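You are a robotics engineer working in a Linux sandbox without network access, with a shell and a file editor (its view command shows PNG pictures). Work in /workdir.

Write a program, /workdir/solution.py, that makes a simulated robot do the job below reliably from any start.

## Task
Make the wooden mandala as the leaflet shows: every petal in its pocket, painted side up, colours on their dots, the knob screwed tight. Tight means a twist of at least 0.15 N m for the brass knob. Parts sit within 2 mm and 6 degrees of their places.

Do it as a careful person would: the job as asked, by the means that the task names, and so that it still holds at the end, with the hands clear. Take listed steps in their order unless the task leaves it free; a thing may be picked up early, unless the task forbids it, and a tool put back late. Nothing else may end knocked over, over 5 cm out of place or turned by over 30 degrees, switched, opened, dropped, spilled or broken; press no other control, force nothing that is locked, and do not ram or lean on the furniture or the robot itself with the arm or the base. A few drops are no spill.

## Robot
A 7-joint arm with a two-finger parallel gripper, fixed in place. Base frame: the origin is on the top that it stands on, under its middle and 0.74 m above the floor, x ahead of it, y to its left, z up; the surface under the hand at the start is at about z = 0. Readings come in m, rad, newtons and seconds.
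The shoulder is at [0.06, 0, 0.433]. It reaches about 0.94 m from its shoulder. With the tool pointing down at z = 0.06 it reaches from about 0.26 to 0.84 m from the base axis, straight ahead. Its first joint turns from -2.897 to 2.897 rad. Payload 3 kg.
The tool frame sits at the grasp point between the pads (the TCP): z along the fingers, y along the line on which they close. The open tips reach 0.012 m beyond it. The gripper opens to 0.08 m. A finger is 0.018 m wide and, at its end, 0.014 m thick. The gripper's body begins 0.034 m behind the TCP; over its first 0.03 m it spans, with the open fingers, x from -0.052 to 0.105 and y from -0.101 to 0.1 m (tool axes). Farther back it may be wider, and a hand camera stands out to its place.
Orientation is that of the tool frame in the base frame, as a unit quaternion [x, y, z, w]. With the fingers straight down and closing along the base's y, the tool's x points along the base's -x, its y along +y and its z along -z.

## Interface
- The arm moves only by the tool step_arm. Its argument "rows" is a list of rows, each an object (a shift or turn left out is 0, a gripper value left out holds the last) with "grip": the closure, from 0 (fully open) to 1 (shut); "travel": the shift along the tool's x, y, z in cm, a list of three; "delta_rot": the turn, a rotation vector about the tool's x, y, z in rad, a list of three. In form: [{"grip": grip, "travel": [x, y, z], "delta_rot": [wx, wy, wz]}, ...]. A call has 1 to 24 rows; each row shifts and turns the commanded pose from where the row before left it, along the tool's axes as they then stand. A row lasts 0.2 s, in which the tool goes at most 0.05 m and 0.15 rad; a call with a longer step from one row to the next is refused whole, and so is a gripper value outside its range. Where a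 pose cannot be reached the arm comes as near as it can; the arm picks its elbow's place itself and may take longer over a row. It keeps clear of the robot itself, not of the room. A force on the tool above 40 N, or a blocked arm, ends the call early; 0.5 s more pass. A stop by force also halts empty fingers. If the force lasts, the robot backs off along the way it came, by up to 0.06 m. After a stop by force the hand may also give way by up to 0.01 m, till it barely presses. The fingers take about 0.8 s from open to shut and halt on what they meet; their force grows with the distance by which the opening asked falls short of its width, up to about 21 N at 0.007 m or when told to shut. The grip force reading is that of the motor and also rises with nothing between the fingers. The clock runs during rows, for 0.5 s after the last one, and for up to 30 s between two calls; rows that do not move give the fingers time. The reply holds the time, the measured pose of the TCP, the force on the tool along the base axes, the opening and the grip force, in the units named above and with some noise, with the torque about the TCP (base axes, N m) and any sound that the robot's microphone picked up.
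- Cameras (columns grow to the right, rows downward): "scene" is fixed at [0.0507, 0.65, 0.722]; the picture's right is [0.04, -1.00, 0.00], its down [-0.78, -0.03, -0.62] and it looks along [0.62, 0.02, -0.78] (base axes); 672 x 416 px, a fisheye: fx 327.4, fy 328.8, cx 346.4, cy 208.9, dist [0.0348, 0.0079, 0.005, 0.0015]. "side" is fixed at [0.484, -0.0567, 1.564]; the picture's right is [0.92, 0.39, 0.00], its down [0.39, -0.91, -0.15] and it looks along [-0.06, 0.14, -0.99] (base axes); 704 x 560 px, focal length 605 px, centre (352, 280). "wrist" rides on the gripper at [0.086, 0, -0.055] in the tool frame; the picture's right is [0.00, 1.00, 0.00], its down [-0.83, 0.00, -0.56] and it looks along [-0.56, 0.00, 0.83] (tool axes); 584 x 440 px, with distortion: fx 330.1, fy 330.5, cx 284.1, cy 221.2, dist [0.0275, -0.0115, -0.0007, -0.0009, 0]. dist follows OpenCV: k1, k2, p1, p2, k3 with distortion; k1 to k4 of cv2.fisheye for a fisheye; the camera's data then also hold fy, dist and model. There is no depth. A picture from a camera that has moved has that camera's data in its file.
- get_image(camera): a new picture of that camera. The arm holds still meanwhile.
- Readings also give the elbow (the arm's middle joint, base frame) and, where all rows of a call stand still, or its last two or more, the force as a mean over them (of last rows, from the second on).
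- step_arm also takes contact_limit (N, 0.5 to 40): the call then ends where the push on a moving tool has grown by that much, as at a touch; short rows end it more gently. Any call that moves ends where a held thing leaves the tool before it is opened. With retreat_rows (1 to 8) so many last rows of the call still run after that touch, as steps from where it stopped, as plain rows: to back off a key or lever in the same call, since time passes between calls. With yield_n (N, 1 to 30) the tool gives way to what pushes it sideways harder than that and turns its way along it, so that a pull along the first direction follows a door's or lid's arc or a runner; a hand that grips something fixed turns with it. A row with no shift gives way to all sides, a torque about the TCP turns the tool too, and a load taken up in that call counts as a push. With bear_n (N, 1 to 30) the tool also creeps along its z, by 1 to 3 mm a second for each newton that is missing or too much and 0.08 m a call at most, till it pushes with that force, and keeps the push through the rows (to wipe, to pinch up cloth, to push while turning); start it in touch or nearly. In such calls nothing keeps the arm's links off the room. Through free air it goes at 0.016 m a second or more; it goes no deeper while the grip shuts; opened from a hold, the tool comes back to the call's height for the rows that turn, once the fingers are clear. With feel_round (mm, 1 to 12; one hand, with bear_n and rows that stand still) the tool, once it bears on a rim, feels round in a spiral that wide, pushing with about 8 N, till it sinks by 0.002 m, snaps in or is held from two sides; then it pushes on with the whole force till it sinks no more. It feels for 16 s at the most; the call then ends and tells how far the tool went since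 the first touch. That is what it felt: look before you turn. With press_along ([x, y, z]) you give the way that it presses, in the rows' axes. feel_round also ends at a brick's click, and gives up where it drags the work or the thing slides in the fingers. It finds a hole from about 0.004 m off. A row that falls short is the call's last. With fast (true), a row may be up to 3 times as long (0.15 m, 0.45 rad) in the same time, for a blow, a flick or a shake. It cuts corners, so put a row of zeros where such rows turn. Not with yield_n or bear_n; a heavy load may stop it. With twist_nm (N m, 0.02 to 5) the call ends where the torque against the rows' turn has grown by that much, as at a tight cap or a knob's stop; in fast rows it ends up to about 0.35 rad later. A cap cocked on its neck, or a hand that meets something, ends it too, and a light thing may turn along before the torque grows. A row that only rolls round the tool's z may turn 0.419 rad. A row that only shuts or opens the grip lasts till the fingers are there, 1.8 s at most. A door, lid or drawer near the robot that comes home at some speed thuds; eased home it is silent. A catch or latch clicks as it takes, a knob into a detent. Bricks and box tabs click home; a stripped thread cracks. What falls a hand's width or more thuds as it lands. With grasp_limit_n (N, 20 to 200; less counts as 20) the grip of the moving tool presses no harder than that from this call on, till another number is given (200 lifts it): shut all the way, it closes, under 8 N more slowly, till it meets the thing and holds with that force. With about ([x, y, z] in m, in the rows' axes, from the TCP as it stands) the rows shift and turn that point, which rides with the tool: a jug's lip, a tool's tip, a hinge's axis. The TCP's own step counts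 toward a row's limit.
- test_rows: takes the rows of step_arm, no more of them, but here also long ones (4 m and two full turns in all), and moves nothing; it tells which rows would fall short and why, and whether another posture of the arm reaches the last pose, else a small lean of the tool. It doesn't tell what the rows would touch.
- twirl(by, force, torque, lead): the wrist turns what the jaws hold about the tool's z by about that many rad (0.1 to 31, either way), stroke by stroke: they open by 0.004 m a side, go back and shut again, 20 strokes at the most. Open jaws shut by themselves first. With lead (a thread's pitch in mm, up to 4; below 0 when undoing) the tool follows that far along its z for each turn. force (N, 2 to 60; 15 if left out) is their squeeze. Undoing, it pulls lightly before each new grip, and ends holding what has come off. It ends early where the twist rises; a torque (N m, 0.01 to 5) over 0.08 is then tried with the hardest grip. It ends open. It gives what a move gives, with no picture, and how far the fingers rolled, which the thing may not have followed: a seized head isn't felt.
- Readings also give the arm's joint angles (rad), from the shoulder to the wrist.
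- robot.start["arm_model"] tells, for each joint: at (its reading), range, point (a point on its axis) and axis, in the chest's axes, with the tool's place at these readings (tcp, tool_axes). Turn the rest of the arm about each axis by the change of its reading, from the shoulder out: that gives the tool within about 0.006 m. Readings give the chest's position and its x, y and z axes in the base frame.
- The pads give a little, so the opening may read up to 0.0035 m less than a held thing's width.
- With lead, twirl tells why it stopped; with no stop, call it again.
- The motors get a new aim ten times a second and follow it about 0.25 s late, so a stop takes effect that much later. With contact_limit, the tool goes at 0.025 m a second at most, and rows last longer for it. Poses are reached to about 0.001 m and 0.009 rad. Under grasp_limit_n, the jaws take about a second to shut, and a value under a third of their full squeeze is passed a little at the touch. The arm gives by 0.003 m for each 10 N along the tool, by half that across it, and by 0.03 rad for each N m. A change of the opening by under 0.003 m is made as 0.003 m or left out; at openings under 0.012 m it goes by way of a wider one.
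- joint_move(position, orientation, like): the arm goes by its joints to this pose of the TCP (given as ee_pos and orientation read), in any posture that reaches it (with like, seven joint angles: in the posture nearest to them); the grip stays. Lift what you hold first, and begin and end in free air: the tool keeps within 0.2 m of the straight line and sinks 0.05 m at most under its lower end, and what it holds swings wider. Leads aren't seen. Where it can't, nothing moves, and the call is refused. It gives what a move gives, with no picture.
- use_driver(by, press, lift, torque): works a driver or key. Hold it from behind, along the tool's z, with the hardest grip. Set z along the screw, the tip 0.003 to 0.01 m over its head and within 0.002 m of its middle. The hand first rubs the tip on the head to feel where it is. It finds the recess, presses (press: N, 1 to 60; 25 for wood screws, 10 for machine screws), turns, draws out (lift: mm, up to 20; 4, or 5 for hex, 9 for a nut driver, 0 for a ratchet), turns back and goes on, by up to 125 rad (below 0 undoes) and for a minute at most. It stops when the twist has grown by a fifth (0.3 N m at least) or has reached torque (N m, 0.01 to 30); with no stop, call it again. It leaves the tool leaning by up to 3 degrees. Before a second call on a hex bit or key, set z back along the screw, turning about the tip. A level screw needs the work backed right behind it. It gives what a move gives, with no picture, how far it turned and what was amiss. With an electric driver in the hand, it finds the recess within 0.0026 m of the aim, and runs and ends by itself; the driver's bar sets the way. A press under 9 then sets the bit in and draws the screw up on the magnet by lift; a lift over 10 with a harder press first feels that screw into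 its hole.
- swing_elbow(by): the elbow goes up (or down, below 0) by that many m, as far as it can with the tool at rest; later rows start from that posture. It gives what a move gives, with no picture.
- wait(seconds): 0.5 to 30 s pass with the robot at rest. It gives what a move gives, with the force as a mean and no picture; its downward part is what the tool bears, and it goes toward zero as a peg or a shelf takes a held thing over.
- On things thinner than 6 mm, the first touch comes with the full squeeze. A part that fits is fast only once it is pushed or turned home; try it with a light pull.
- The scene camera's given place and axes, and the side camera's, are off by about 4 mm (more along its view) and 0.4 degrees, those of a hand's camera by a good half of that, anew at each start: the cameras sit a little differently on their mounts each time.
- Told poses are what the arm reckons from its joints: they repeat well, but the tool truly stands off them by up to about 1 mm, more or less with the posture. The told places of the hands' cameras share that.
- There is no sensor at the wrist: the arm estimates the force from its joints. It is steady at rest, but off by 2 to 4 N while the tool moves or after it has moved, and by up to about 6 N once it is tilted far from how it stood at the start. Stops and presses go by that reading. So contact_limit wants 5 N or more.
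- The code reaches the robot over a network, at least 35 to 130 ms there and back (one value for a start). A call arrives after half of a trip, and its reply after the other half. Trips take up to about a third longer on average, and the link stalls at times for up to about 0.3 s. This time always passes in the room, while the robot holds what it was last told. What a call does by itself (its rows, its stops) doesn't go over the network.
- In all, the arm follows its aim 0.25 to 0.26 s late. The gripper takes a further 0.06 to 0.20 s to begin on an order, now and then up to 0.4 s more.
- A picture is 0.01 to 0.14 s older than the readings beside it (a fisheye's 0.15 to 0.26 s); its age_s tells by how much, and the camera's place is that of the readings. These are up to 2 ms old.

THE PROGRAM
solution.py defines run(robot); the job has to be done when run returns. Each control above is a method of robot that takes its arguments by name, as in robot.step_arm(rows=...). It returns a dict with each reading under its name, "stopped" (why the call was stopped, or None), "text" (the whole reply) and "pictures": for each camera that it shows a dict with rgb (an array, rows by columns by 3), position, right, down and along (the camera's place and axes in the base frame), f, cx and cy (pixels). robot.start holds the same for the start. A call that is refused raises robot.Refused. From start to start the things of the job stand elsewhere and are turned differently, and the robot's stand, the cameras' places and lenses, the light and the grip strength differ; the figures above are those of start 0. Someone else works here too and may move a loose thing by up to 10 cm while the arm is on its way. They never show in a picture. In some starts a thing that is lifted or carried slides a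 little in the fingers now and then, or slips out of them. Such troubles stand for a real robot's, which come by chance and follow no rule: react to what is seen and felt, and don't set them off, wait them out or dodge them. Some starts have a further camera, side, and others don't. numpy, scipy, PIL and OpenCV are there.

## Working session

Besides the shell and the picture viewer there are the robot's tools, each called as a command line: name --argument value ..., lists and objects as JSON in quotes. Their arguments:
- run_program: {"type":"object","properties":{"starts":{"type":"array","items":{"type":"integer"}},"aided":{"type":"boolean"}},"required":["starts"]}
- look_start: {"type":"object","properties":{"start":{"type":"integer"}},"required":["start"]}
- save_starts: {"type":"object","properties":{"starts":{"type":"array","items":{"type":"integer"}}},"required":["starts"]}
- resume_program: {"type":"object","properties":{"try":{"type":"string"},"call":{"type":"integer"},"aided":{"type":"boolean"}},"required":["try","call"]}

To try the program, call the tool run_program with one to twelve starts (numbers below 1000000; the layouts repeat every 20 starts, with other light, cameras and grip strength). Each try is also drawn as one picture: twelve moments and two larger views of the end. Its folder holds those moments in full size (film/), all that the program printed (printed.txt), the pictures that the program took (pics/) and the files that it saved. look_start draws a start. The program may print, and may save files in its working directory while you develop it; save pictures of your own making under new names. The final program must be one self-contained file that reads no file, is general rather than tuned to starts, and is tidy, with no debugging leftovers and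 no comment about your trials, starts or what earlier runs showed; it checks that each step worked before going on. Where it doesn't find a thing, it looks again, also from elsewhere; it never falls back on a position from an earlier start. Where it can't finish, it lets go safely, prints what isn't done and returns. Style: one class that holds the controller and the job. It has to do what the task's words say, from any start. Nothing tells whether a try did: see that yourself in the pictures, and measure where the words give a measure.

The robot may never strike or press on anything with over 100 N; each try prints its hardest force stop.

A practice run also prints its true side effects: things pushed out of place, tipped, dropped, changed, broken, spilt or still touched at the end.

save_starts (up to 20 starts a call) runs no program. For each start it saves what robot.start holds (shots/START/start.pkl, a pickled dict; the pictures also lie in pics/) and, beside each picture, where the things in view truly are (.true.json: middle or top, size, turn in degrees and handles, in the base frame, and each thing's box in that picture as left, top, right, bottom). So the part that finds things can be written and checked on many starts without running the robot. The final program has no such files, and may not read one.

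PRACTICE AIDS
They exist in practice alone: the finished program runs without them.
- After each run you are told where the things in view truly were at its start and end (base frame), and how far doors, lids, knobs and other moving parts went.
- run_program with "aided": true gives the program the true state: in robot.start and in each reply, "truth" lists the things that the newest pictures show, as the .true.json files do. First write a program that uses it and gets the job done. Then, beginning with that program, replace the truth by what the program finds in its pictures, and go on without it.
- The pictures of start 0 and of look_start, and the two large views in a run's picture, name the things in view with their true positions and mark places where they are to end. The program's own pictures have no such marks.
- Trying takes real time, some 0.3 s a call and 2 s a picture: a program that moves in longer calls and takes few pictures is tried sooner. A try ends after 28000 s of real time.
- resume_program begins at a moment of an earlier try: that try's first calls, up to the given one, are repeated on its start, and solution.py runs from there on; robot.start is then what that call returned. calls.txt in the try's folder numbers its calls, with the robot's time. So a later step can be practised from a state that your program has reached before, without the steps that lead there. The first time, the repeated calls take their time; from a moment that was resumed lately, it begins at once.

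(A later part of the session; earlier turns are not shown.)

run_program --starts '[406,407,408,411,412,413,416,418,421,422,435,430]'

```text
start 406: the program ran to its end; ended at 845 s after 495 calls; force stops 0; side effects: none; picture: runs/048_start406/film.png
truly, at the start (base frame, m): red petal middle [0.406, 0.04, 0.008], turned -36.0 degrees; orange petal middle [0.214, -0.61, 0.008], turned -11.0 degrees; yellow petal middle [0.399, -0.167, 0.008], turned -8.0 degrees; green petal middle [0.12, -0.435, 0.008], turned -42.0 degrees; blue petal middle [0.578, -0.195, 0.008], turned -83.0 degrees; purple petal middle [-0.018, -0.317, 0.008], turned -67.0 degrees; pink petal middle [0.496, 0.082, 0.008], turned -101.0 degrees; dotted petal middle [0.358, 0.133, 0.01], turned 88.0 degrees; dotted petal middle [0.044, -0.382, 0.01], turned 153.0 degrees; dotted petal middle [0.534, -0.111, 0.01], turned -21.0 degrees; dotted petal middle [-0.117, -0.241, 0.01], turned -32.0 degrees; dotted petal middle [0.214, 0.023, 0.01], turned 14.0 degrees; dotted petal middle [0.029, -0.687, 0.01], turned -113.0 degrees; dotted petal middle [0.377, -0.064, 0.01], turned 73.0 degrees; scalloped disc middle [0.018, -0.584, 0.006], turned 43.0 degrees; brass knob middle [0.041, -0.51, 0.009], turned 117.0 degrees
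truly, at the end (base frame, m): red petal middle [0.262, -0.306, 0.025], turned -45.0 degrees; orange petal middle [0.181, -0.335, 0.025], turned -97.0 degrees; yellow petal middle [0.108, -0.288, 0.025], turned -148.0 degrees; green petal middle [0.098, -0.201, 0.025], turned 160.0 degrees; blue petal middle [0.16, -0.14, 0.025], turned 109.0 degrees; purple petal middle [0.246, -0.151, 0.025], turned 57.0 degrees; pink petal middle [0.292, -0.225, 0.025], turned 6.0 degrees; dotted petal middle [0.239, -0.252, 0.027], turned -20.0 degrees; dotted petal middle [0.198, -0.187, 0.027], turned 83.0 degrees; dotted petal middle [0.167, -0.276, 0.027], turned -122.0 degrees; dotted petal middle [0.208, -0.281, 0.027], turned -70.0 degrees; dotted petal middle [0.234, -0.209, 0.027], turned 32.0 degrees; dotted petal middle [0.144, -0.24, 0.027], turned -174.0 degrees; dotted petal middle [0.159, -0.2, 0.027], turned 134.0 degrees; scalloped disc middle [0.192, -0.235, 0.042], turned 173.0 degrees; brass knob middle [0.192, -0.235, 0.057], turned -2.0 degrees
The mandala is done.

start 407: the program ran to its end; ended at 898 s after 536 calls; force stops 0; side effects: none; picture: runs/048_start407/film.png
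truly, at the start (base frame, m): red petal middle [0.022, 0.313, 0.008], turned -177.0 degrees; orange petal middle [0.304, -0.367, 0.008], turned -156.0 degrees; yellow petal middle [0.149, 0.37, 0.008], turned -3.0 degrees; green petal middle [0.404, -0.128, 0.008], turned -1.0 degrees; blue petal middle [0.381, 0.259, 0.008], turned -1.0 degrees; purple petal middle [0.114, -0.176, 0.008], turned 15.0 degrees; pink petal middle [0.536, 0.378, 0.008], turned 33.0 degrees; dotted petal middle [0.44, 0.336, 0.01], turned 10.0 degrees; dotted petal middle [0.214, -0.146, 0.01], turned 35.0 degrees; dotted petal middle [0.454, 0.511, 0.01], turned -11.0 degrees; dotted petal middle [0.423, -0.204, 0.01], turned -26.0 degrees; dotted petal middle [0.247, 0.261, 0.01], turned -97.0 degrees; dotted petal middle [0.328, -0.153, 0.01], turned 111.0 degrees; dotted petal middle [0.303, 0.39, 0.01], turned 160.0 degrees; scalloped disc middle [0.581, -0.336, 0.006], turned 105.0 degrees; brass knob middle [0.508, -0.184, 0.009], turned -172.0 degrees
truly, at the end (base frame, m): red petal middle [0.402, 0.07, 0.025], turned 0.0 degrees; orange petal middle [0.364, -0.009, 0.025], turned -52.0 degrees; yellow petal middle [0.28, -0.028, 0.025], turned -103.0 degrees; green petal middle [0.212, 0.027, 0.025], turned -155.0 degrees; blue petal middle [0.212, 0.113, 0.025], turned 154.0 degrees; purple petal middle [0.28, 0.168, 0.025], turned 103.0 degrees; pink petal middle [0.365, 0.147, 0.025], turned 52.0 degrees; dotted petal middle [0.272, 0.032, 0.027], turned -128.0 degrees; dotted petal middle [0.347, 0.091, 0.027], turned 26.0 degrees; dotted petal middle [0.346, 0.049, 0.027], turned -26.0 degrees; dotted petal middle [0.253, 0.07, 0.027], turned 180.0 degrees;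 dotted petal middle [0.313, 0.022, 0.027], turned -77.0 degrees; dotted petal middle [0.272, 0.108, 0.027], turned 128.0 degrees; dotted petal middle [0.313, 0.117, 0.027], turned 78.0 degrees; scalloped disc middle [0.302, 0.069, 0.042], turned -90.0 degrees; brass knob middle [0.302, 0.07, 0.057], turned 105.0 degrees
The mandala is done.

start 408: the program ran to its end; ended at 1806 s after 1002 calls; force stops 0; side effects: none; picture: runs/048_start408/film.png
truly, at the start (base frame, m): red petal middle [0.502, 0.436, 0.008], turned -122.0 degrees; orange petal middle [0.231, -0.034, 0.008], turned -172.0 degrees; yellow petal middle [0.397, 0.575, 0.008], turned 169.0 degrees; green petal middle [0.369, -0.16, 0.008], turned -65.0 degrees; blue petal middle [0.269, 0.372, 0.008], turned -111.0 degrees; purple petal middle [0.225, -0.108, 0.008], turned -16.0 degrees; pink petal middle [0.216, 0.635, 0.008], turned 87.0 degrees; dotted petal middle [0.146, 0.396, 0.01], turned 114.0 degrees; dotted petal middle [0.351, -0.058, 0.01], turned 113.0 degrees; dotted petal middle [0.256, 0.522, 0.01], turned -78.0 degrees; dotted petal middle [0.404, 0.366, 0.01], turned 112.0 degrees; dotted petal middle [0.538, -0.109, 0.01], turned -115.0 degrees; dotted petal middle [0.047, 0.502, 0.01], turned -81.0 degrees; scalloped disc middle [0.468, -0.226, 0.006], turned -12.0 degrees; brass knob middle [0.424, -0.079, 0.009], turned -97.0 degrees; mandala board middle [0.302, 0.17, 0.029], turned -90.0 degrees
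truly, at the end (base frame, m): red petal middle [0.403, 0.17, 0.025], turned 0.0 degrees; orange petal middle [0.365, 0.092, 0.025], turned -51.0 degrees; yellow petal middle [0.28, 0.072, 0.025], turned -103.0 degrees; green petal middle [0.212, 0.126, 0.025], turned -154.0 degrees; blue petal middle [0.212, 0.214, 0.025], turned 154.0 degrees; purple petal middle [0.154, -0.099, 0.008], turned -6.0 degrees; pink petal middle [0.28, 0.268, 0.025], turned 103.0 degrees; dotted petal middle [0.146, 0.396, 0.01], turned 114.0 degrees; dotted petal middle [0.351, -0.058, 0.01], turned 113.0 degrees; dotted petal middle [0.256, 0.522, 0.01], turned -78.0 degrees; dotted petal middle [0.404, 0.366, 0.01], turned 112.0 degrees; dotted petal middle [0.538, -0.109, 0.01], turned -115.0 degrees; dotted petal middle [0.047, 0.502, 0.01], turned -81.0 degrees; scalloped disc middle [0.468, -0.226, 0.006], turned -12.0 degrees; brass knob middle [0.424, -0.079, 0.009], turned -97.0 degrees; mandala board middle [0.302, 0.17, 0.029], turned -90.0 degrees
Not done; still to be fitted: pink, dotted, dotted, dotted, dotted, dotted, dotted, dotted, disc, knob

start 411: the program ran to its end; ended at 913 s after 530 calls; force stops 0; side effects: none; picture: runs/048_start411/film.png
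truly, at the start (base frame, m): red petal middle [0.219, 0.298, 0.008], turned -137.0 degrees; orange petal middle [0.547, -0.221, 0.008], turned 52.0 degrees; yellow petal middle [0.1, 0.257, 0.008], turned -96.0 degrees; green petal middle [0.355, -0.122, 0.008], turned -106.0 degrees; blue petal middle [0.506, 0.367, 0.008], turned 133.0 degrees; pink petal middle [0.322, 0.296, 0.008], turned -10.0 degrees; dotted petal middle [0.407, 0.386, 0.01], turned -106.0 degrees; dotted petal middle [0.256, -0.16, 0.01], turned 13.0 degrees; dotted petal middle [0.286, 0.473, 0.01], turned 96.0 degrees; dotted petal middle [0.222, -0.292, 0.01], turned 29.0 degrees; dotted petal middle [0.236, 0.438, 0.01], turned 105.0 degrees; dotted petal middle [0.348, -0.198, 0.01], turned -22.0 degrees; dotted petal middle [0.153, 0.497, 0.01], turned -93.0 degrees; scalloped disc middle [0.401, -0.299, 0.006], turned 93.0 degrees; brass knob middle [0.311, -0.298, 0.009], turned 168.0 degrees; leaflet middle [0.564, 0.061, 0.133], turned -90.0 degrees
truly, at the end (base frame, m): red petal middle [0.403, 0.069, 0.025], turned 0.0 degrees; orange petal middle [0.365, -0.01, 0.025], turned -51.0 degrees; yellow petal middle [0.28, -0.029, 0.025], turned -103.0 degrees; green petal middle [0.211, 0.026, 0.025], turned -154.0 degrees; blue petal middle [0.212, 0.112, 0.025], turned 154.0 degrees; purple petal middle [0.28, 0.167, 0.025], turned 103.0 degrees; pink petal middle [0.365, 0.147, 0.025], turned 52.0 degrees; dotted petal middle [0.313, 0.021, 0.027], turned -77.0 degrees; dotted petal middle [0.272, 0.107, 0.027], turned 129.0 degrees; dotted petal middle [0.346, 0.048, 0.027], turned -26.0 degrees; dotted petal middle [0.254, 0.069, 0.027], turned -180.0 degrees; dotted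 petal middle [0.346, 0.09, 0.027], turned 26.0 degrees; dotted petal middle [0.272, 0.031, 0.027], turned -128.0 degrees; dotted petal middle [0.313, 0.117, 0.027], turned 77.0 degrees; scalloped disc middle [0.302, 0.068, 0.042], turned -116.0 degrees; brass knob middle [0.302, 0.069, 0.057], turned 2.0 degrees
The mandala is done.

start 412: the program ran to its end; ended at 990 s after 609 calls; force stops 1, the hardest at 40 N; side effects: none; picture: runs/048_start412/film.png
truly, at the start (base frame, m): red petal middle [0.36, 0.235, 0.008], turned 134.0 degrees; orange petal middle [0.113, -0.578, 0.008], turned 129.0 degrees; yellow petal middle [0.594, 0.003, 0.008], turned -127.0 degrees; green petal middle [0.136, -0.474, 0.008], turned 20.0 degrees; blue petal middle [0.495, -0.05, 0.008], turned -53.0 degrees; purple petal middle [-0.055, -0.199, 0.008], turned -51.0 degrees; pink petal middle [0.309, 0.104, 0.008], turned 34.0 degrees; dotted petal middle [0.444, -0.076, 0.01], turned -41.0 degrees; dotted petal middle [0.111, -0.28, 0.01], turned -171.0 degrees; dotted petal middle [0.453, 0.072, 0.01], turned 125.0 degrees; dotted petal middle [-0.113, -0.319, 0.01], turned -46.0 degrees; dotted petal middle [0.381, 0.059, 0.01], turned 21.0 degrees; dotted petal middle [-0.007, -0.367, 0.01], turned -44.0 degrees; dotted petal middle [0.647, -0.156, 0.01], turned -87.0 degrees; scalloped disc middle [0.195, -0.387, 0.006], turned 45.0 degrees; brass knob middle [-0.003, -0.438, 0.009], turned -163.0 degrees
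truly, at the end (base frame, m): red petal middle [0.334, -0.236, 0.025], turned -45.0 degrees; orange petal middle [0.251, -0.264, 0.025], turned -96.0 degrees; yellow petal middle [0.178, -0.217, 0.025], turned -148.0 degrees; green petal middle [0.168, -0.131, 0.025], turned 161.0 degrees; blue petal middle [0.231, -0.069, 0.025], turned 109.0 degrees; purple petal middle [0.317, -0.08, 0.025], turned 57.0 degrees; pink petal middle [0.363, -0.154, 0.025], turned 6.0 degrees; dotted petal middle [0.269, -0.116, 0.027], turned 83.0 degrees; dotted petal middle [0.215, -0.169, 0.027], turned -174.0 degrees; dotted petal middle [0.228, -0.13, 0.027], turned 134.0 degrees; dotted petal middle [0.28, -0.211, 0.027], turned -71.0 degrees; dotted petal middle [0.309, -0.181, 0.027], turned -19.0 degrees; dotted petal middle [0.304, -0.138, 0.027], turned 32.0 degrees; dotted petal middle [0.237, -0.205, 0.027], turned -122.0 degrees; scalloped disc middle [0.264, -0.165, 0.042], turned 173.0 degrees; brass knob middle [0.263, -0.165, 0.057], turned 122.0 degrees
A part has left the fingers (yellow); I will look for it.
A part has left the fingers (yellow); I will look for it.
A part has left the fingers (dotted); I will look for it.
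The mandala is done.

start 413: the program ran to its end; ended at 824 s after 490 calls; force stops 0; side effects: none; picture: runs/048_start413/film.png
truly, at the start (base frame, m): red petal middle [0.103, 0.274, 0.008], turned 149.0 degrees; orange petal middle [0.497, -0.248, 0.008], turned 63.0 degrees; yellow petal middle [0.416, 0.579, 0.008], turned -128.0 degrees; green petal middle [0.509, -0.097, 0.008], turned 121.0 degrees; blue petal middle [0.47, 0.477, 0.008], turned 51.0 degrees; purple petal middle [0.396, -0.247, 0.008], turned -130.0 degrees; pink petal middle [0.324, 0.38, 0.008], turned 35.0 degrees; dotted petal middle [0.124, 0.63, 0.01], turned -155.0 degrees; dotted petal middle [0.215, -0.029, 0.01], turned -17.0 degrees; dotted petal middle [0.234, 0.432, 0.01], turned -27.0 degrees; dotted petal middle [0.283, -0.195, 0.01], turned -36.0 degrees; dotted petal middle [0.282, 0.506, 0.01], turned -85.0 degrees; dotted petal middle [0.397, -0.007, 0.01], turned 10.0 degrees; dotted petal middle [0.371, 0.472, 0.01], turned 142.0 degrees; scalloped disc middle [0.331, -0.094, 0.006], turned -2.0 degrees; brass knob middle [0.222, -0.116, 0.009], turned 96.0 degrees
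truly, at the end (base frame, m): red petal middle [0.401, 0.171, 0.025], turned 0.0 degrees; orange petal middle [0.364, 0.092, 0.025], turned -52.0 degrees; yellow petal middle [0.279, 0.073, 0.025], turned -103.0 degrees; green petal middle [0.211, 0.128, 0.025], turned -154.0 degrees; blue petal middle [0.211, 0.214, 0.025], turned 154.0 degrees; purple petal middle [0.279, 0.268, 0.025], turned 103.0 degrees; pink petal middle [0.363, 0.249, 0.025], turned 51.0 degrees; dotted petal middle [0.253, 0.171, 0.027], turned -180.0 degrees; dotted petal middle [0.271, 0.209, 0.027], turned 129.0 degrees; dotted petal middle [0.345, 0.192, 0.027], turned 25.0 degrees; dotted petal middle [0.312, 0.123, 0.027], turned -77.0 degrees; dotted petal middle [0.27, 0.133, 0.027], turned -128.0 degrees; dotted petal middle [0.345, 0.15, 0.027], turned -25.0 degrees; dotted petal middle [0.312, 0.218, 0.027], turned 77.0 degrees; scalloped disc middle [0.301, 0.17, 0.042], turned 64.0 degrees; brass knob middle [0.301, 0.171, 0.057], turned 151.0 degrees
The mandala is done.

start 416: the program ran to its end; ended at 937 s after 534 calls; force stops 0; side effects: none; picture: runs/048_start416/film.png
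truly, at the start (base frame, m): red petal middle [0.02, 0.275, 0.008], turned 39.0 degrees; orange petal middle [0.287, -0.348, 0.008], turned 141.0 degrees; yellow petal middle [0.378, 0.404, 0.008], turned -110.0 degrees; green petal middle [0.388, -0.132, 0.008], turned -68.0 degrees; blue petal middle [0.254, 0.454, 0.008], turned -164.0 degrees; pink petal middle [0.387, 0.286, 0.008], turned -122.0 degrees; dotted petal middle [0.22, 0.264, 0.01], turned 118.0 degrees; dotted petal middle [0.463, -0.248, 0.01], turned -123.0 degrees; dotted petal middle [0.054, 0.371, 0.01], turned -74.0 degrees; dotted petal middle [0.173, -0.241, 0.01], turned 7.0 degrees; dotted petal middle [0.262, 0.341, 0.01], turned -156.0 degrees; dotted petal middle [0.244, -0.126, 0.01], turned 110.0 degrees; dotted petal middle [0.17, 0.564, 0.01], turned 119.0 degrees; scalloped disc middle [0.37, -0.232, 0.006], turned -167.0 degrees; brass knob middle [0.571, -0.246, 0.009], turned 135.0 degrees; leaflet middle [0.571, 0.07, 0.133], turned -90.0 degrees
truly, at the end (base frame, m): red petal middle [0.403, 0.069, 0.025], turned 0.0 degrees; orange petal middle [0.366, -0.01, 0.025], turned -52.0 degrees; yellow petal middle [0.28, -0.029, 0.025], turned -103.0 degrees; green petal middle [0.212, 0.026, 0.025], turned -154.0 degrees; blue petal middle [0.213, 0.113, 0.025], turned 155.0 degrees; purple petal middle [0.281, 0.167, 0.025], turned 103.0 degrees; pink petal middle [0.365, 0.147, 0.025], turned 51.0 degrees; dotted petal middle [0.313, 0.116, 0.027], turned 78.0 degrees; dotted petal middle [0.346, 0.09, 0.027], turned 26.0 degrees; dotted petal middle [0.347, 0.048, 0.027], turned -26.0 degrees; dotted petal middle [0.313, 0.022, 0.027], turned -77.0 degrees; dotted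 petal middle [0.272, 0.108, 0.027], turned 129.0 degrees; dotted petal middle [0.272, 0.031, 0.027], turned -129.0 degrees; dotted petal middle [0.254, 0.069, 0.027], turned 180.0 degrees; scalloped disc middle [0.303, 0.069, 0.042], turned -13.0 degrees; brass knob middle [0.303, 0.069, 0.057], turned -127.0 degrees
A part has left the fingers (blue); I will look for it.
A part has left the fingers (knob); I will look for it.
The mandala is done.

start 418: the program ran to its end; ended at 787 s after 474 calls; force stops 0; side effects: none; picture: runs/048_start418/film.png
truly, at the start (base frame, m): red petal middle [0.501, 0.235, 0.008], turned -72.0 degrees; orange petal middle [0.117, -0.204, 0.008], turned -42.0 degrees; yellow petal middle [0.586, 0.306, 0.008], turned -109.0 degrees; green petal middle [0.317, -0.143, 0.008], turned -124.0 degrees; blue petal middle [0.757, 0.164, 0.008], turned 60.0 degrees; purple petal middle [0.186, -0.015, 0.008], turned -56.0 degrees; pink petal middle [0.677, 0.203, 0.008], turned 79.0 degrees; dotted petal middle [0.363, 0.298, 0.01], turned 89.0 degrees; dotted petal middle [0.347, -0.252, 0.01], turned -155.0 degrees; dotted petal middle [0.59, 0.161, 0.01], turned -146.0 degrees; dotted petal middle [0.238, -0.248, 0.01], turned 167.0 degrees; dotted petal middle [0.641, 0.125, 0.01], turned -29.0 degrees; dotted petal middle [0.307, -0.358, 0.01], turned -60.0 degrees; dotted petal middle [0.55, 0.422, 0.01], turned -33.0 degrees; scalloped disc middle [0.216, -0.419, 0.006], turned -138.0 degrees; brass knob middle [0.25, -0.173, 0.009], turned 117.0 degrees
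truly, at the end (base frame, m): red petal middle [0.475, -0.022, 0.025], turned -45.0 degrees; orange petal middle [0.393, -0.051, 0.025], turned -96.0 degrees; yellow petal middle [0.32, -0.005, 0.025], turned -148.0 degrees; green petal middle [0.311, 0.082, 0.025], turned 161.0 degrees; blue petal middle [0.372, 0.143, 0.025], turned 109.0 degrees; purple petal middle [0.458, 0.133, 0.025], turned 58.0 degrees; pink petal middle [0.504, 0.06, 0.025], turned 6.0 degrees; dotted petal middle [0.411, 0.097, 0.027], turned 84.0 degrees; dotted petal middle [0.379, 0.007, 0.027], turned -122.0 degrees; dotted petal middle [0.421, 0.002, 0.027], turned -71.0 degrees; dotted petal middle [0.356, 0.043, 0.027], turned -174.0 degrees; dotted petal middle [0.451, 0.032, 0.027], turned -19.0 degrees; dotted petal middle [0.446, 0.075, 0.027], turned 32.0 degrees; dotted petal middle [0.37, 0.083, 0.027], turned 136.0 degrees; scalloped disc middle [0.405, 0.049, 0.042], turned -58.0 degrees; brass knob middle [0.405, 0.049, 0.057], turned -95.0 degrees
The mandala is done.

start 421: the program ran to its end; ended at 796 s after 472 calls; force stops 0; side effects: none; picture: runs/048_start421/film.png
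truly, at the start (base frame, m): red petal middle [0.356, 0.252, 0.008], turned -171.0 degrees; orange petal middle [0.271, -0.237, 0.008], turned -178.0 degrees; yellow petal middle [0.269, 0.303, 0.008], turned 108.0 degrees; green petal middle [0.371, -0.223, 0.008], turned 21.0 degrees; blue petal middle [0.472, 0.279, 0.008], turned -171.0 degrees; purple petal middle [0.276, -0.315, 0.008], turned -31.0 degrees; pink petal middle [0.382, 0.159, 0.008], turned -158.0 degrees; dotted petal middle [0.213, 0.194, 0.01], turned 80.0 degrees; dotted petal middle [0.408, -0.44, 0.01], turned 167.0 degrees; dotted petal middle [0.118, 0.34, 0.01], turned 128.0 degrees; dotted petal middle [0.126, -0.283, 0.01], turned -6.0 degrees; dotted petal middle [0.431, 0.352, 0.01], turned 141.0 degrees; dotted petal middle [0.44, -0.361, 0.01], turned -98.0 degrees; dotted petal middle [0.274, 0.196, 0.01], turned -169.0 degrees; scalloped disc middle [0.531, -0.364, 0.006], turned 60.0 degrees; brass knob middle [0.179, -0.226, 0.009], turned 123.0 degrees
truly, at the end (base frame, m): red petal middle [0.403, -0.03, 0.025], turned 0.0 degrees; orange petal middle [0.365, -0.108, 0.025], turned -52.0 degrees; yellow petal middle [0.28, -0.127, 0.025], turned -103.0 degrees; green petal middle [0.212, -0.073, 0.025], turned -154.0 degrees; blue petal middle [0.213, 0.014, 0.025], turned 154.0 degrees; purple petal middle [0.28, 0.068, 0.025], turned 103.0 degrees; pink petal middle [0.365, 0.049, 0.025], turned 51.0 degrees; dotted petal middle [0.313, 0.018, 0.027], turned 78.0 degrees; dotted petal middle [0.314, -0.077, 0.027], turned -77.0 degrees; dotted petal middle [0.346, -0.051, 0.027], turned -26.0 degrees; dotted petal middle [0.347, -0.008, 0.027], turned 26.0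 degrees; dotted petal middle [0.272, -0.068, 0.027], turned -129.0 degrees; dotted petal middle [0.254, -0.029, 0.027], turned -180.0 degrees; dotted petal middle [0.272, 0.009, 0.027], turned 129.0 degrees; scalloped disc middle [0.302, -0.03, 0.042], turned -167.0 degrees; brass knob middle [0.302, -0.03, 0.057], turned 177.0 degrees
The mandala is done.

start 422: the program ran to its end; ended at 882 s after 548 calls; force stops 0; side effects: none; picture: runs/048_start422/film.png
truly, at the start (base frame, m): red petal middle [0.374, 0.018, 0.008], turned -143.0 degrees; orange petal middle [0.013, -0.203, 0.008], turned -134.0 degrees; yellow petal middle [0.654, -0.11, 0.008], turned -102.0 degrees; green petal middle [0.181, -0.288, 0.008], turned -65.0 degrees; blue petal middle [0.715, -0.45, 0.008], turned -115.0 degrees; purple petal middle [0.185, 0.0, 0.008], turned -108.0 degrees; pink petal middle [0.743, -0.13, 0.008], turned 13.0 degrees; dotted petal middle [0.716, 0.017, 0.01], turned -4.0 degrees; dotted petal middle [0.161, -0.13, 0.01], turned -52.0 degrees; dotted petal middle [0.848, -0.155, 0.01], turned -16.0 degrees; dotted petal middle [0.101, -0.221, 0.01], turned 133.0 degrees; dotted petal middle [0.846, -0.283, 0.01], turned -128.0 degrees; dotted petal middle [0.002, -0.441, 0.01], turned -86.0 degrees; dotted petal middle [0.565, -0.217, 0.01], turned -29.0 degrees; scalloped disc middle [-0.051, -0.308, 0.006], turned -161.0 degrees; brass knob middle [0.091, -0.456, 0.009], turned 141.0 degrees
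truly, at the end (base frame, m): red petal middle [0.369, -0.302, 0.025], turned -90.0 degrees; orange petal middle [0.291, -0.263, 0.025], turned -142.0 degrees; yellow petal middle [0.272, -0.179, 0.025], turned 167.0 degrees; green petal middle [0.326, -0.111, 0.025], turned 116.0 degrees; blue petal middle [0.413, -0.111, 0.025], turned 64.0 degrees; purple petal middle [0.467, -0.179, 0.025], turned 13.0 degrees; pink petal middle [0.448, -0.263, 0.025], turned -39.0 degrees; dotted petal middle [0.348, -0.245, 0.027], turned -116.0 degrees; dotted petal middle [0.39, -0.245, 0.027], turned -64.0 degrees; dotted petal middle [0.321, -0.212, 0.027], turned -168.0 degrees; dotted petal middle [0.331, -0.17, 0.027], turned 142.0 degrees; dotted petal middle [0.37, -0.152, 0.027], turned 90.0 degrees; dotted petal middle [0.417, -0.212, 0.027], turned -13.0 degrees; dotted petal middle [0.408, -0.17, 0.027], turned 37.0 degrees; scalloped disc middle [0.369, -0.2, 0.042], turned -77.0 degrees; brass knob middle [0.369, -0.201, 0.057], turned 113.0 degrees
The mandala is done.

start 435: the program ran to its end; ended at 1065 s after 634 calls; force stops 0; side effects: none; picture: runs/048_start435/film.png
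truly, at the start (base frame, m): red petal middle [0.327, 0.37, 0.008], turned 162.0 degrees; orange petal middle [0.391, -0.306, 0.008], turned 0.0 degrees; yellow petal middle [0.494, 0.342, 0.008], turned -90.0 degrees; green petal middle [0.403, -0.164, 0.008], turned 156.0 degrees; blue petal middle [0.417, 0.275, 0.008], turned 82.0 degrees; purple petal middle [0.345, -0.377, 0.008], turned -13.0 degrees; pink petal middle [0.22, 0.373, 0.008], turned -19.0 degrees; dotted petal middle [0.407, 0.514, 0.01], turned -175.0 degrees; dotted petal middle [0.313, -0.124, 0.01], turned 20.0 degrees; dotted petal middle [0.26, 0.521, 0.01], turned 98.0 degrees; dotted petal middle [0.126, -0.197, 0.01], turned -25.0 degrees; dotted petal middle [0.325, 0.456, 0.01], turned 3.0 degrees; dotted petal middle [0.6, -0.247, 0.01], turned -159.0 degrees; dotted petal middle [0.172, 0.489, 0.01], turned 127.0 degrees; scalloped disc middle [0.519, -0.225, 0.006], turned 94.0 degrees; brass knob middle [0.251, -0.163, 0.009], turned 6.0 degrees
truly, at the end (base frame, m): red petal middle [0.402, 0.071, 0.025], turned 0.0 degrees; orange petal middle [0.365, -0.008, 0.025], turned -52.0 degrees; yellow petal middle [0.28, -0.027, 0.025], turned -103.0 degrees; green petal middle [0.211, 0.027, 0.025], turned -154.0 degrees; blue petal middle [0.212, 0.114, 0.025], turned 154.0 degrees; purple petal middle [0.279, 0.168, 0.025], turned 103.0 degrees; pink petal middle [0.365, 0.149, 0.025], turned 51.0 degrees; dotted petal middle [0.312, 0.118, 0.027], turned 78.0 degrees; dotted petal middle [0.272, 0.109, 0.027], turned 129.0 degrees; dotted petal middle [0.313, 0.023, 0.027], turned -77.0 degrees; dotted petal middle [0.346, 0.092, 0.027], turned 26.0 degrees; dotted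 petal middle [0.272, 0.032, 0.027], turned -128.0 degrees; dotted petal middle [0.346, 0.049, 0.027], turned -26.0 degrees; dotted petal middle [0.253, 0.07, 0.027], turned 180.0 degrees; scalloped disc middle [0.301, 0.071, 0.042], turned -115.0 degrees; brass knob middle [0.302, 0.071, 0.057], turned -40.0 degrees
A part has left the fingers (knob); I will look for it.
The mandala is done.

start 430: the program ran to its end; ended at 838 s after 512 calls; force stops 0; side effects: none; picture: runs/048_start430/film.png
truly, at the start (base frame, m): red petal middle [0.545, -0.162, 0.008], turned 112.0 degrees; orange petal middle [-0.158, -0.432, 0.008], turned -91.0 degrees; yellow petal middle [0.776, -0.343, 0.008], turned 4.0 degrees; green petal middle [0.017, -0.39, 0.008], turned -172.0 degrees; blue petal middle [0.534, -0.404, 0.008], turned -161.0 degrees; purple petal middle [0.09, -0.204, 0.008], turned -93.0 degrees; pink petal middle [0.318, -0.092, 0.008], turned 8.0 degrees; dotted petal middle [0.549, -0.033, 0.01], turned -40.0 degrees; dotted petal middle [0.058, -0.557, 0.01], turned 82.0 degrees; dotted petal middle [0.602, -0.266, 0.01], turned 77.0 degrees; dotted petal middle [0.008, -0.187, 0.01], turned -87.0 degrees; dotted petal middle [0.515, -0.34, 0.01], turned -14.0 degrees; dotted petal middle [0.124, -0.328, 0.01], turned 138.0 degrees; dotted petal middle [0.727, -0.093, 0.01], turned 66.0 degrees; scalloped disc middle [-0.016, -0.484, 0.006], turned 95.0 degrees; brass knob middle [0.084, -0.406, 0.009], turned 12.0 degrees
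truly, at the end (base frame, m): red petal middle [0.319, -0.402, 0.025], turned -90.0 degrees; orange petal middle [0.241, -0.364, 0.025], turned -141.0 degrees; yellow petal middle [0.222, -0.28, 0.025], turned 167.0 degrees; green petal middle [0.276, -0.212, 0.025], turned 116.0 degrees; blue petal middle [0.363, -0.211, 0.025], turned 64.0 degrees; purple petal middle [0.417, -0.279, 0.025], turned 13.0 degrees; pink petal middle [0.398, -0.364, 0.025], turned -38.0 degrees; dotted petal middle [0.34, -0.346, 0.027], turned -64.0 degrees; dotted petal middle [0.298, -0.345, 0.027], turned -116.0 degrees; dotted petal middle [0.281, -0.271, 0.027], turned 141.0 degrees; dotted petal middle [0.319, -0.253, 0.027], turned 90.0 degrees; dotted petal middle [0.357, -0.272, 0.027], turned 39.0 degrees; dotted petal middle [0.272, -0.312, 0.027], turned -167.0 degrees; dotted petal middle [0.367, -0.313, 0.027], turned -13.0 degrees; scalloped disc middle [0.319, -0.301, 0.042], turned 161.0 degrees; brass knob middle [0.32, -0.302, 0.057], turned 31.0 degrees
The mandala is done.
```

```bash
cd /workdir; ls runs/048_start408; ls runs/048_start408/pics | grep png | head -80 | tr '\n' ' '; cat src/a_head.py src/b_things.py
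```

```text
calls.txt
film
film.png
pics
printed.txt
solution.py
000_scene.png 000_side.png 000_wrist.png 003_wrist.png 006_wrist.png 008_wrist.png 011_wrist.png 013_wrist.png 016_wrist.png 018_wrist.png 021_wrist.png 025_wrist.png 027_wrist.png 031_wrist.png 034_wrist.png 038_wrist.png 049_wrist.png 061_wrist.png 066_wrist.png 069_wrist.png 072_wrist.png 075_wrist.png 086_wrist.png 099_wrist.png 1001_wrist.png 1003_wrist.png 1005_wrist.png 1007_wrist.png 1010_wrist.png 1012_wrist.png 1015_wrist.png 1018_wrist.png 1021_wrist.png 1024_wrist.png 1028_wrist.png 102_wrist.png 1031_wrist.png 1033_wrist.png 1036_wrist.png 1038_wrist.png 1040_wrist.png 1043_wrist.png 1045_wrist.png 1047_wrist.png 1051_wrist.png 1055_wrist.png 1057_wrist.png 1062_wrist.png 1064_wrist.png 1066_wrist.png 107_wrist.png 115_wrist.png 126_wrist.png 131_wrist.png 141_wrist.png 152_wrist.png 155_wrist.png 157_wrist.png 160_wrist.png 162_wrist.png 165_wrist.png 168_wrist.png 171_wrist.png 175_wrist.png 178_wrist.png 181_wrist.png 186_wrist.png 189_wrist.png 192_wrist.png 195_wrist.png 197_wrist.png 199_wrist.png 202_wrist.png 204_wrist.png 206_wrist.png 213_wrist.png 215_wrist.png 217_wrist.png 219_wrist.png 222_wrist.png """Builds the wooden mandala with a 7-joint arm, guided by the camera on its wrist.

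Lengths are in metres and angles in radians, except for outlines, which are listed in
millimetres. A pose is a 4 x 4 matrix in the base frame. A part's frame lies in the middle
of its foot, with z up and x toward its tip.
"""
import heapq
from itertools import product
from types import SimpleNamespace

import cv2
import numpy as np
from scipy.ndimage import gaussian_filter1d, maximum_filter
from scipy.optimize import linear_sum_assignment
from scipy.spatial import ConvexHull
from scipy.spatial.transform import Rotation

UP = np.array([0.0, 0.0, 1.0])


# ---------------------------------------------------------------- poses

def turn(axis, angle):
    """Rotation matrices about a coordinate axis (0, 1, 2) for one angle or an array of them."""
    angle = np.asarray(angle, float)
    i, j = (axis + 1) % 3, (axis + 2) % 3
    matrix = np.zeros(angle.shape + (3, 3))
    matrix[..., axis, axis] = 1
    matrix[..., i, i] = matrix[..., j, j] = np.cos(angle)
    matrix[..., j, i] = np.sin(angle)
    matrix[..., i, j] = -np.sin(angle)
    return matrix


def pose_of(position=(0, 0, 0), rotation=np.eye(3)):
    pose = np.eye(4)
    pose[:3, :3], pose[:3, 3] = rotation, position
    return pose


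def flat(x, y, z, yaw=0.0):
    return pose_of((x, y, z), turn(2, yaw))


def nudge(pose, step):
    """The pose shifted by step[:3] and turned by step[3:], both in its own axes."""
    return pose @ pose_of(step[:3], cv2.Rodrigues(np.array(step[3:], float))[0])


def offset(pose, other):
    """The step that nudges a pose onto another."""
    between = np.linalg.inv(pose) @ other
    return np.r_[between[:3, 3], Rotation.from_matrix(between[:3, :3]).as_rotvec()]


def shifted(pose, shift):
    return pose_of(pose[:3, 3] + shift, pose[:3, :3])


def carry(pose, points):
    return points @ pose[:3, :3].T + pose[:3, 3]


def yaw_of(pose):
    return np.arctan2(pose[1, 0], pose[0, 0])


def lean_of(pose):
    return np.arccos(np.clip(pose[2, 2], -1, 1))


def apart(pose, other):
    """Level distance between two poses."""
    return np.linalg.norm(pose[:2, 3] - other[:2, 3])


def wrap(angle):
    return (angle + np.pi) % (2 * np.pi) - np.pi


def pointing_down(yaw, tilt=0.0):
    """Tool axes with the camera behind the fingers as seen along yaw, and raised by tilt."""
    return turn(2, yaw) @ turn(1, tilt) @ np.diag([-1.0, 1.0, -1.0])


# ---------------------------------------------------------------- the things of the job

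def leaf(*half):
    """A counter-clockwise outline from its half on the +y side, listed from foot to tip."""
    half = np.array(half, float) / 1000
    return np.vstack([half * [1, -1], half[half[:, 1] > 0][::-1]])


def circle(x, y, diameter, corners=16):
    angles = np.arange(corners) * 2 * np.pi / corners
    return (np.c_[np.cos(angles), np.sin(angles)] * diameter / 2 / np.cos(np.pi / corners) + [x, y]) / 1000


def line(*points):
    return np.array(points, float) / 1000


def closed(outline):
    return np.vstack([outline, outline[:1]])


def around(outline, count):
    """Copies of an outline, turned evenly round the origin."""
    return [outline @ turn(2, 2 * np.pi * k / count)[:2, :2].T for k in range(count)]


def at_height(outline, z):
    return np.c_[outline, np.full(len(outline), z)]


def prism(outline, low, high):
    return np.vstack([at_height(outline, low), at_height(outline, high)])


def drawing(z, shade, marks, spacing, frame=np.eye(4)):
    """A flat print at height z. Each mark is (outline, shade): a patch of that shade, or a thin
    dark line where the shade is None. It comes with points along all edges, their normals
    (toward the brighter side) and whether they lie on a line."""
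    points, normals, on_line = [], [], []
    for outline, inside in marks:
        path = outline if inside is None else closed(outline)
        for a, b in zip(path[:-1], path[1:]):
            length = np.linalg.norm(b - a)
            count = max(1, round(length / spacing))
            outward = np.array([b[1] - a[1], a[0] - b[0], 0]) / length
            for k in range(count):
                points.append(np.r_[a + (b - a) * (k + 0.5) / count, z])
                normals.append(outward if inside is None or inside < 0.8 else -outward)
                on_line.append(inside is None)
    normals = np.array(normals) @ frame[:3, :3].T
    return SimpleNamespace(z=z, shade=shade, marks=marks, points=carry(frame, np.array(points)), normals=normals,
                           tangents=np.cross(normals, frame[:3, 2]), on_line=np.array(on_line))


POCKETS = 7
BOARD_RADIUS, BOARD_TOP, POCKET_FLOOR, HUB_TOP, STUD_TOP = 0.14, 0.023, 0.017, 0.036, 0.0565
OUTER_SEAT, INNER_SEAT, COLOUR_DOT = 0.1003, 0.0488, 0.0965
OUTER_POCKET = leaf((69.5, 9), (78.5, 17), (89.5, 21.5), (101.8, 20.6), (114.1, 14.7), (124.1, 7.8), (131.4, 1.7))
INNER_POCKET = leaf((21.5, 5.2), (29.4, 9.7), (39.2, 12.3), (50.2, 11.8), (61.1, 8.5), (69.8, 4.6), (76.4, 1.1))
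BOARD = drawing(BOARD_TOP, 0.55, (
    [(circle(0, 0, 279.8, 160), 1.0)]
    + [(pocket, 0.5) for pocket in around(OUTER_POCKET @ turn(2, np.pi / POCKETS)[:2, :2].T, POCKETS)]
    + [(pocket, 0.5) for pocket in around(INNER_POCKET, POCKETS)]
    + [(dot, 0.2) for x, size in ((94, 8.1), (107, 6.2), (118, 4.4), (127, 2.8))
       for dot in around(circle(x, 0, size, 8), POCKETS)]), 0.005)
BOARD_BODY = prism(circle(0, 0, 280, 24), 0, BOARD_TOP)
HUB = prism(circle(0, 0, 26), BOARD_TOP, HUB_TOP)
STUD = prism(circle(0, 0, 8), HUB_TOP, STUD_TOP)

PETAL_OUTLINE = leaf((-30.2, 8.7), (-21.8, 16.1), (-11, 20.6), (1, 19.8), (13.2, 14), (23, 7.2), (30.2, 1.1))
PETAL_PRINT = drawing(0.016, 0.5, (
    [(closed(leaf((-28.46, 7.88), (-20.86, 14.56), (-10.63, 18.78), (0.49, 18.01), (12.34, 12.38), (21.47, 6.16),
                  (27.95, 0.71))), None),
     (closed(leaf((-26.48, 4.72), (-21.52, 8.82), (-15.1, 11.38), (-7.98, 10.82), (-1, 7.71), (4.5, 4.17),
                  (8.91, 0.92))), None),
     (line((-25, 0), (26, 0)), None)]
    + [(circle(x, side * y, 2.25, 6), 1.0) for x, y in ((13.47, 4.22), (18.03, 3.56)) for side in (1, -1)]), 0.002)

DOTTED_OUTLINE = leaf((-26.6, 4.8), (-19.1, 8.9), (-9.7, 11.5), (1, 11), (11.5, 7.8), (20, 4.1), (26.6, 0.7))
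DOTTED_PRINT = drawing(0.019, 0.2, (
    [(line((-24.85, 0), (-24.85, -3.75), (-18.46, -7.42), (-9.36, -9.84), (0.95, -9.39), (11.36, -6.14),
           (19.44, -2.57), (24.5, -0.5), (24.5, 0)), 1.0),
     (circle(-9.79, 4.71, 5.35, 10), 1.0), (circle(3.09, 4.36, 4.15, 10), 1.0)]
    + [(line((x, -1), end), None)
       for x, end in ((-20.09, (-16.3, -6.1)), (-12.72, (-7.78, -8.8)), (-5.26, (-0.41, -8.4)), (2.34, (6.8, -6.2)),
                      (10.2, (13.68, -3.4)))]), 0.0015)

DISC_OUTLINE = circle(0, 0, 58, 24)
DISC_PRINT = drawing(0.012, 1.0, (
    [(closed(circle(0, 0, 39.15, 42)), None), (circle(0, 0, 9.2), 0.5)]
    + [(dot, 0.2) for dot in around(circle(22.35, 0, 3.25, 6), 14)]
    + [(arc, None) for arc in around(np.roll(circle(22.35, 0, 9.5, 12), 3, axis=0)[:7], 14)]), 0.003)

KNOB_OUTLINE = circle(0, 0, 28, 24)
KNOB_BODY = np.vstack([at_height(circle(0, 0, diameter, 24), z) for diameter, z in
                       ((24, 0), (27.6, 0.001), (27.6, 0.0103), (20, 0.014), (8, 0.017))])


def kind(outline, height, art, repeats, holds, sink, body=None):
    """What there is to know of a kind of part. Its print looks alike so many times in a turn (repeats).
    A hold is (heading in degrees, x in mm); sink is how far its foot has to stand out below the fingers."""
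    return SimpleNamespace(outline=outline, height=height, art=art, repeats=repeats, holds=holds, sink=sink,
                           body=prism(outline, 0, height) if body is None else body,
                           centre=np.array([-0.003 * (repeats == 1), 0, height * (0.5 if body is None else 0.38)]))


PETAL = kind(PETAL_OUTLINE, 0.016, PETAL_PRINT, 1, [(0, -7), (24, -5), (-24, -5)], 0.0072)
DOTTED = kind(DOTTED_OUTLINE, 0.019, DOTTED_PRINT, 1, [(0, 1.5), (0, 4.5), (0, -2)], 0.0076)
DISC = kind(DISC_OUTLINE, 0.012, DISC_PRINT, 14, [(k * 180 / 7, 0) for k in range(7)], 0.0025)
KNOB = kind(KNOB_OUTLINE, 0.017, None, 8, [(k * 22.5, 0) for k in range(8)], 0.0018, KNOB_BODY)

# The hue of each paint as an angle in degrees, as hue_of() gives it.
HUES = {'green': 201, 'yellow': 275, 'orange': 305, 'red': 15, 'pink': 45, 'purple': 77, 'blue': 127}
KINDS = {**dict.fromkeys(HUES, PETAL), 'dotted': DOTTED, 'disc': DISC, 'knob': KNOB}
LEAFLET_STEPS = (('green', 'yellow', 'orange', 'red'), ('pink', 'purple', 'blue'), ('dotted',), ('disc',), ('knob',))

# The leaflet's stand and the table, in a frame whose x points from the board to the leaflet.
SHEET_FOOT = drawing(0.003, 0.65, [(line((166, -211.5), (230, -211.5), (230, 211.5), (166, 211.5)), 1.0)], 0.01)
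SHEET_FOOT_RIM = line((146, -240), (186, -240), (186, 240), (146, 240))
SHEET_EDGES = drawing(0.0, 0.65, [(line((0, -211.5), (299, -211.5), (299, 211.5), (0, 211.5)), 1.0)], 0.01,
                      pose_of((0.166, 0, 0.003), turn(1, -np.pi / 3)))
SHEET = np.array([(x, y, z) for y in (-0.214, 0.214)
                  for x, z in ((0.162, 0), (0.316, 0.268), (0.365, 0.268), (0.365, 0))])
TABLE_BACK, TABLE_FRONT, TABLE_SIDE = 0.385, -0.4, 0.59
LOWEST_PERCH = 0.009    # nothing on the table is lower than this, so a part that seems to lie lower lies on the table
```

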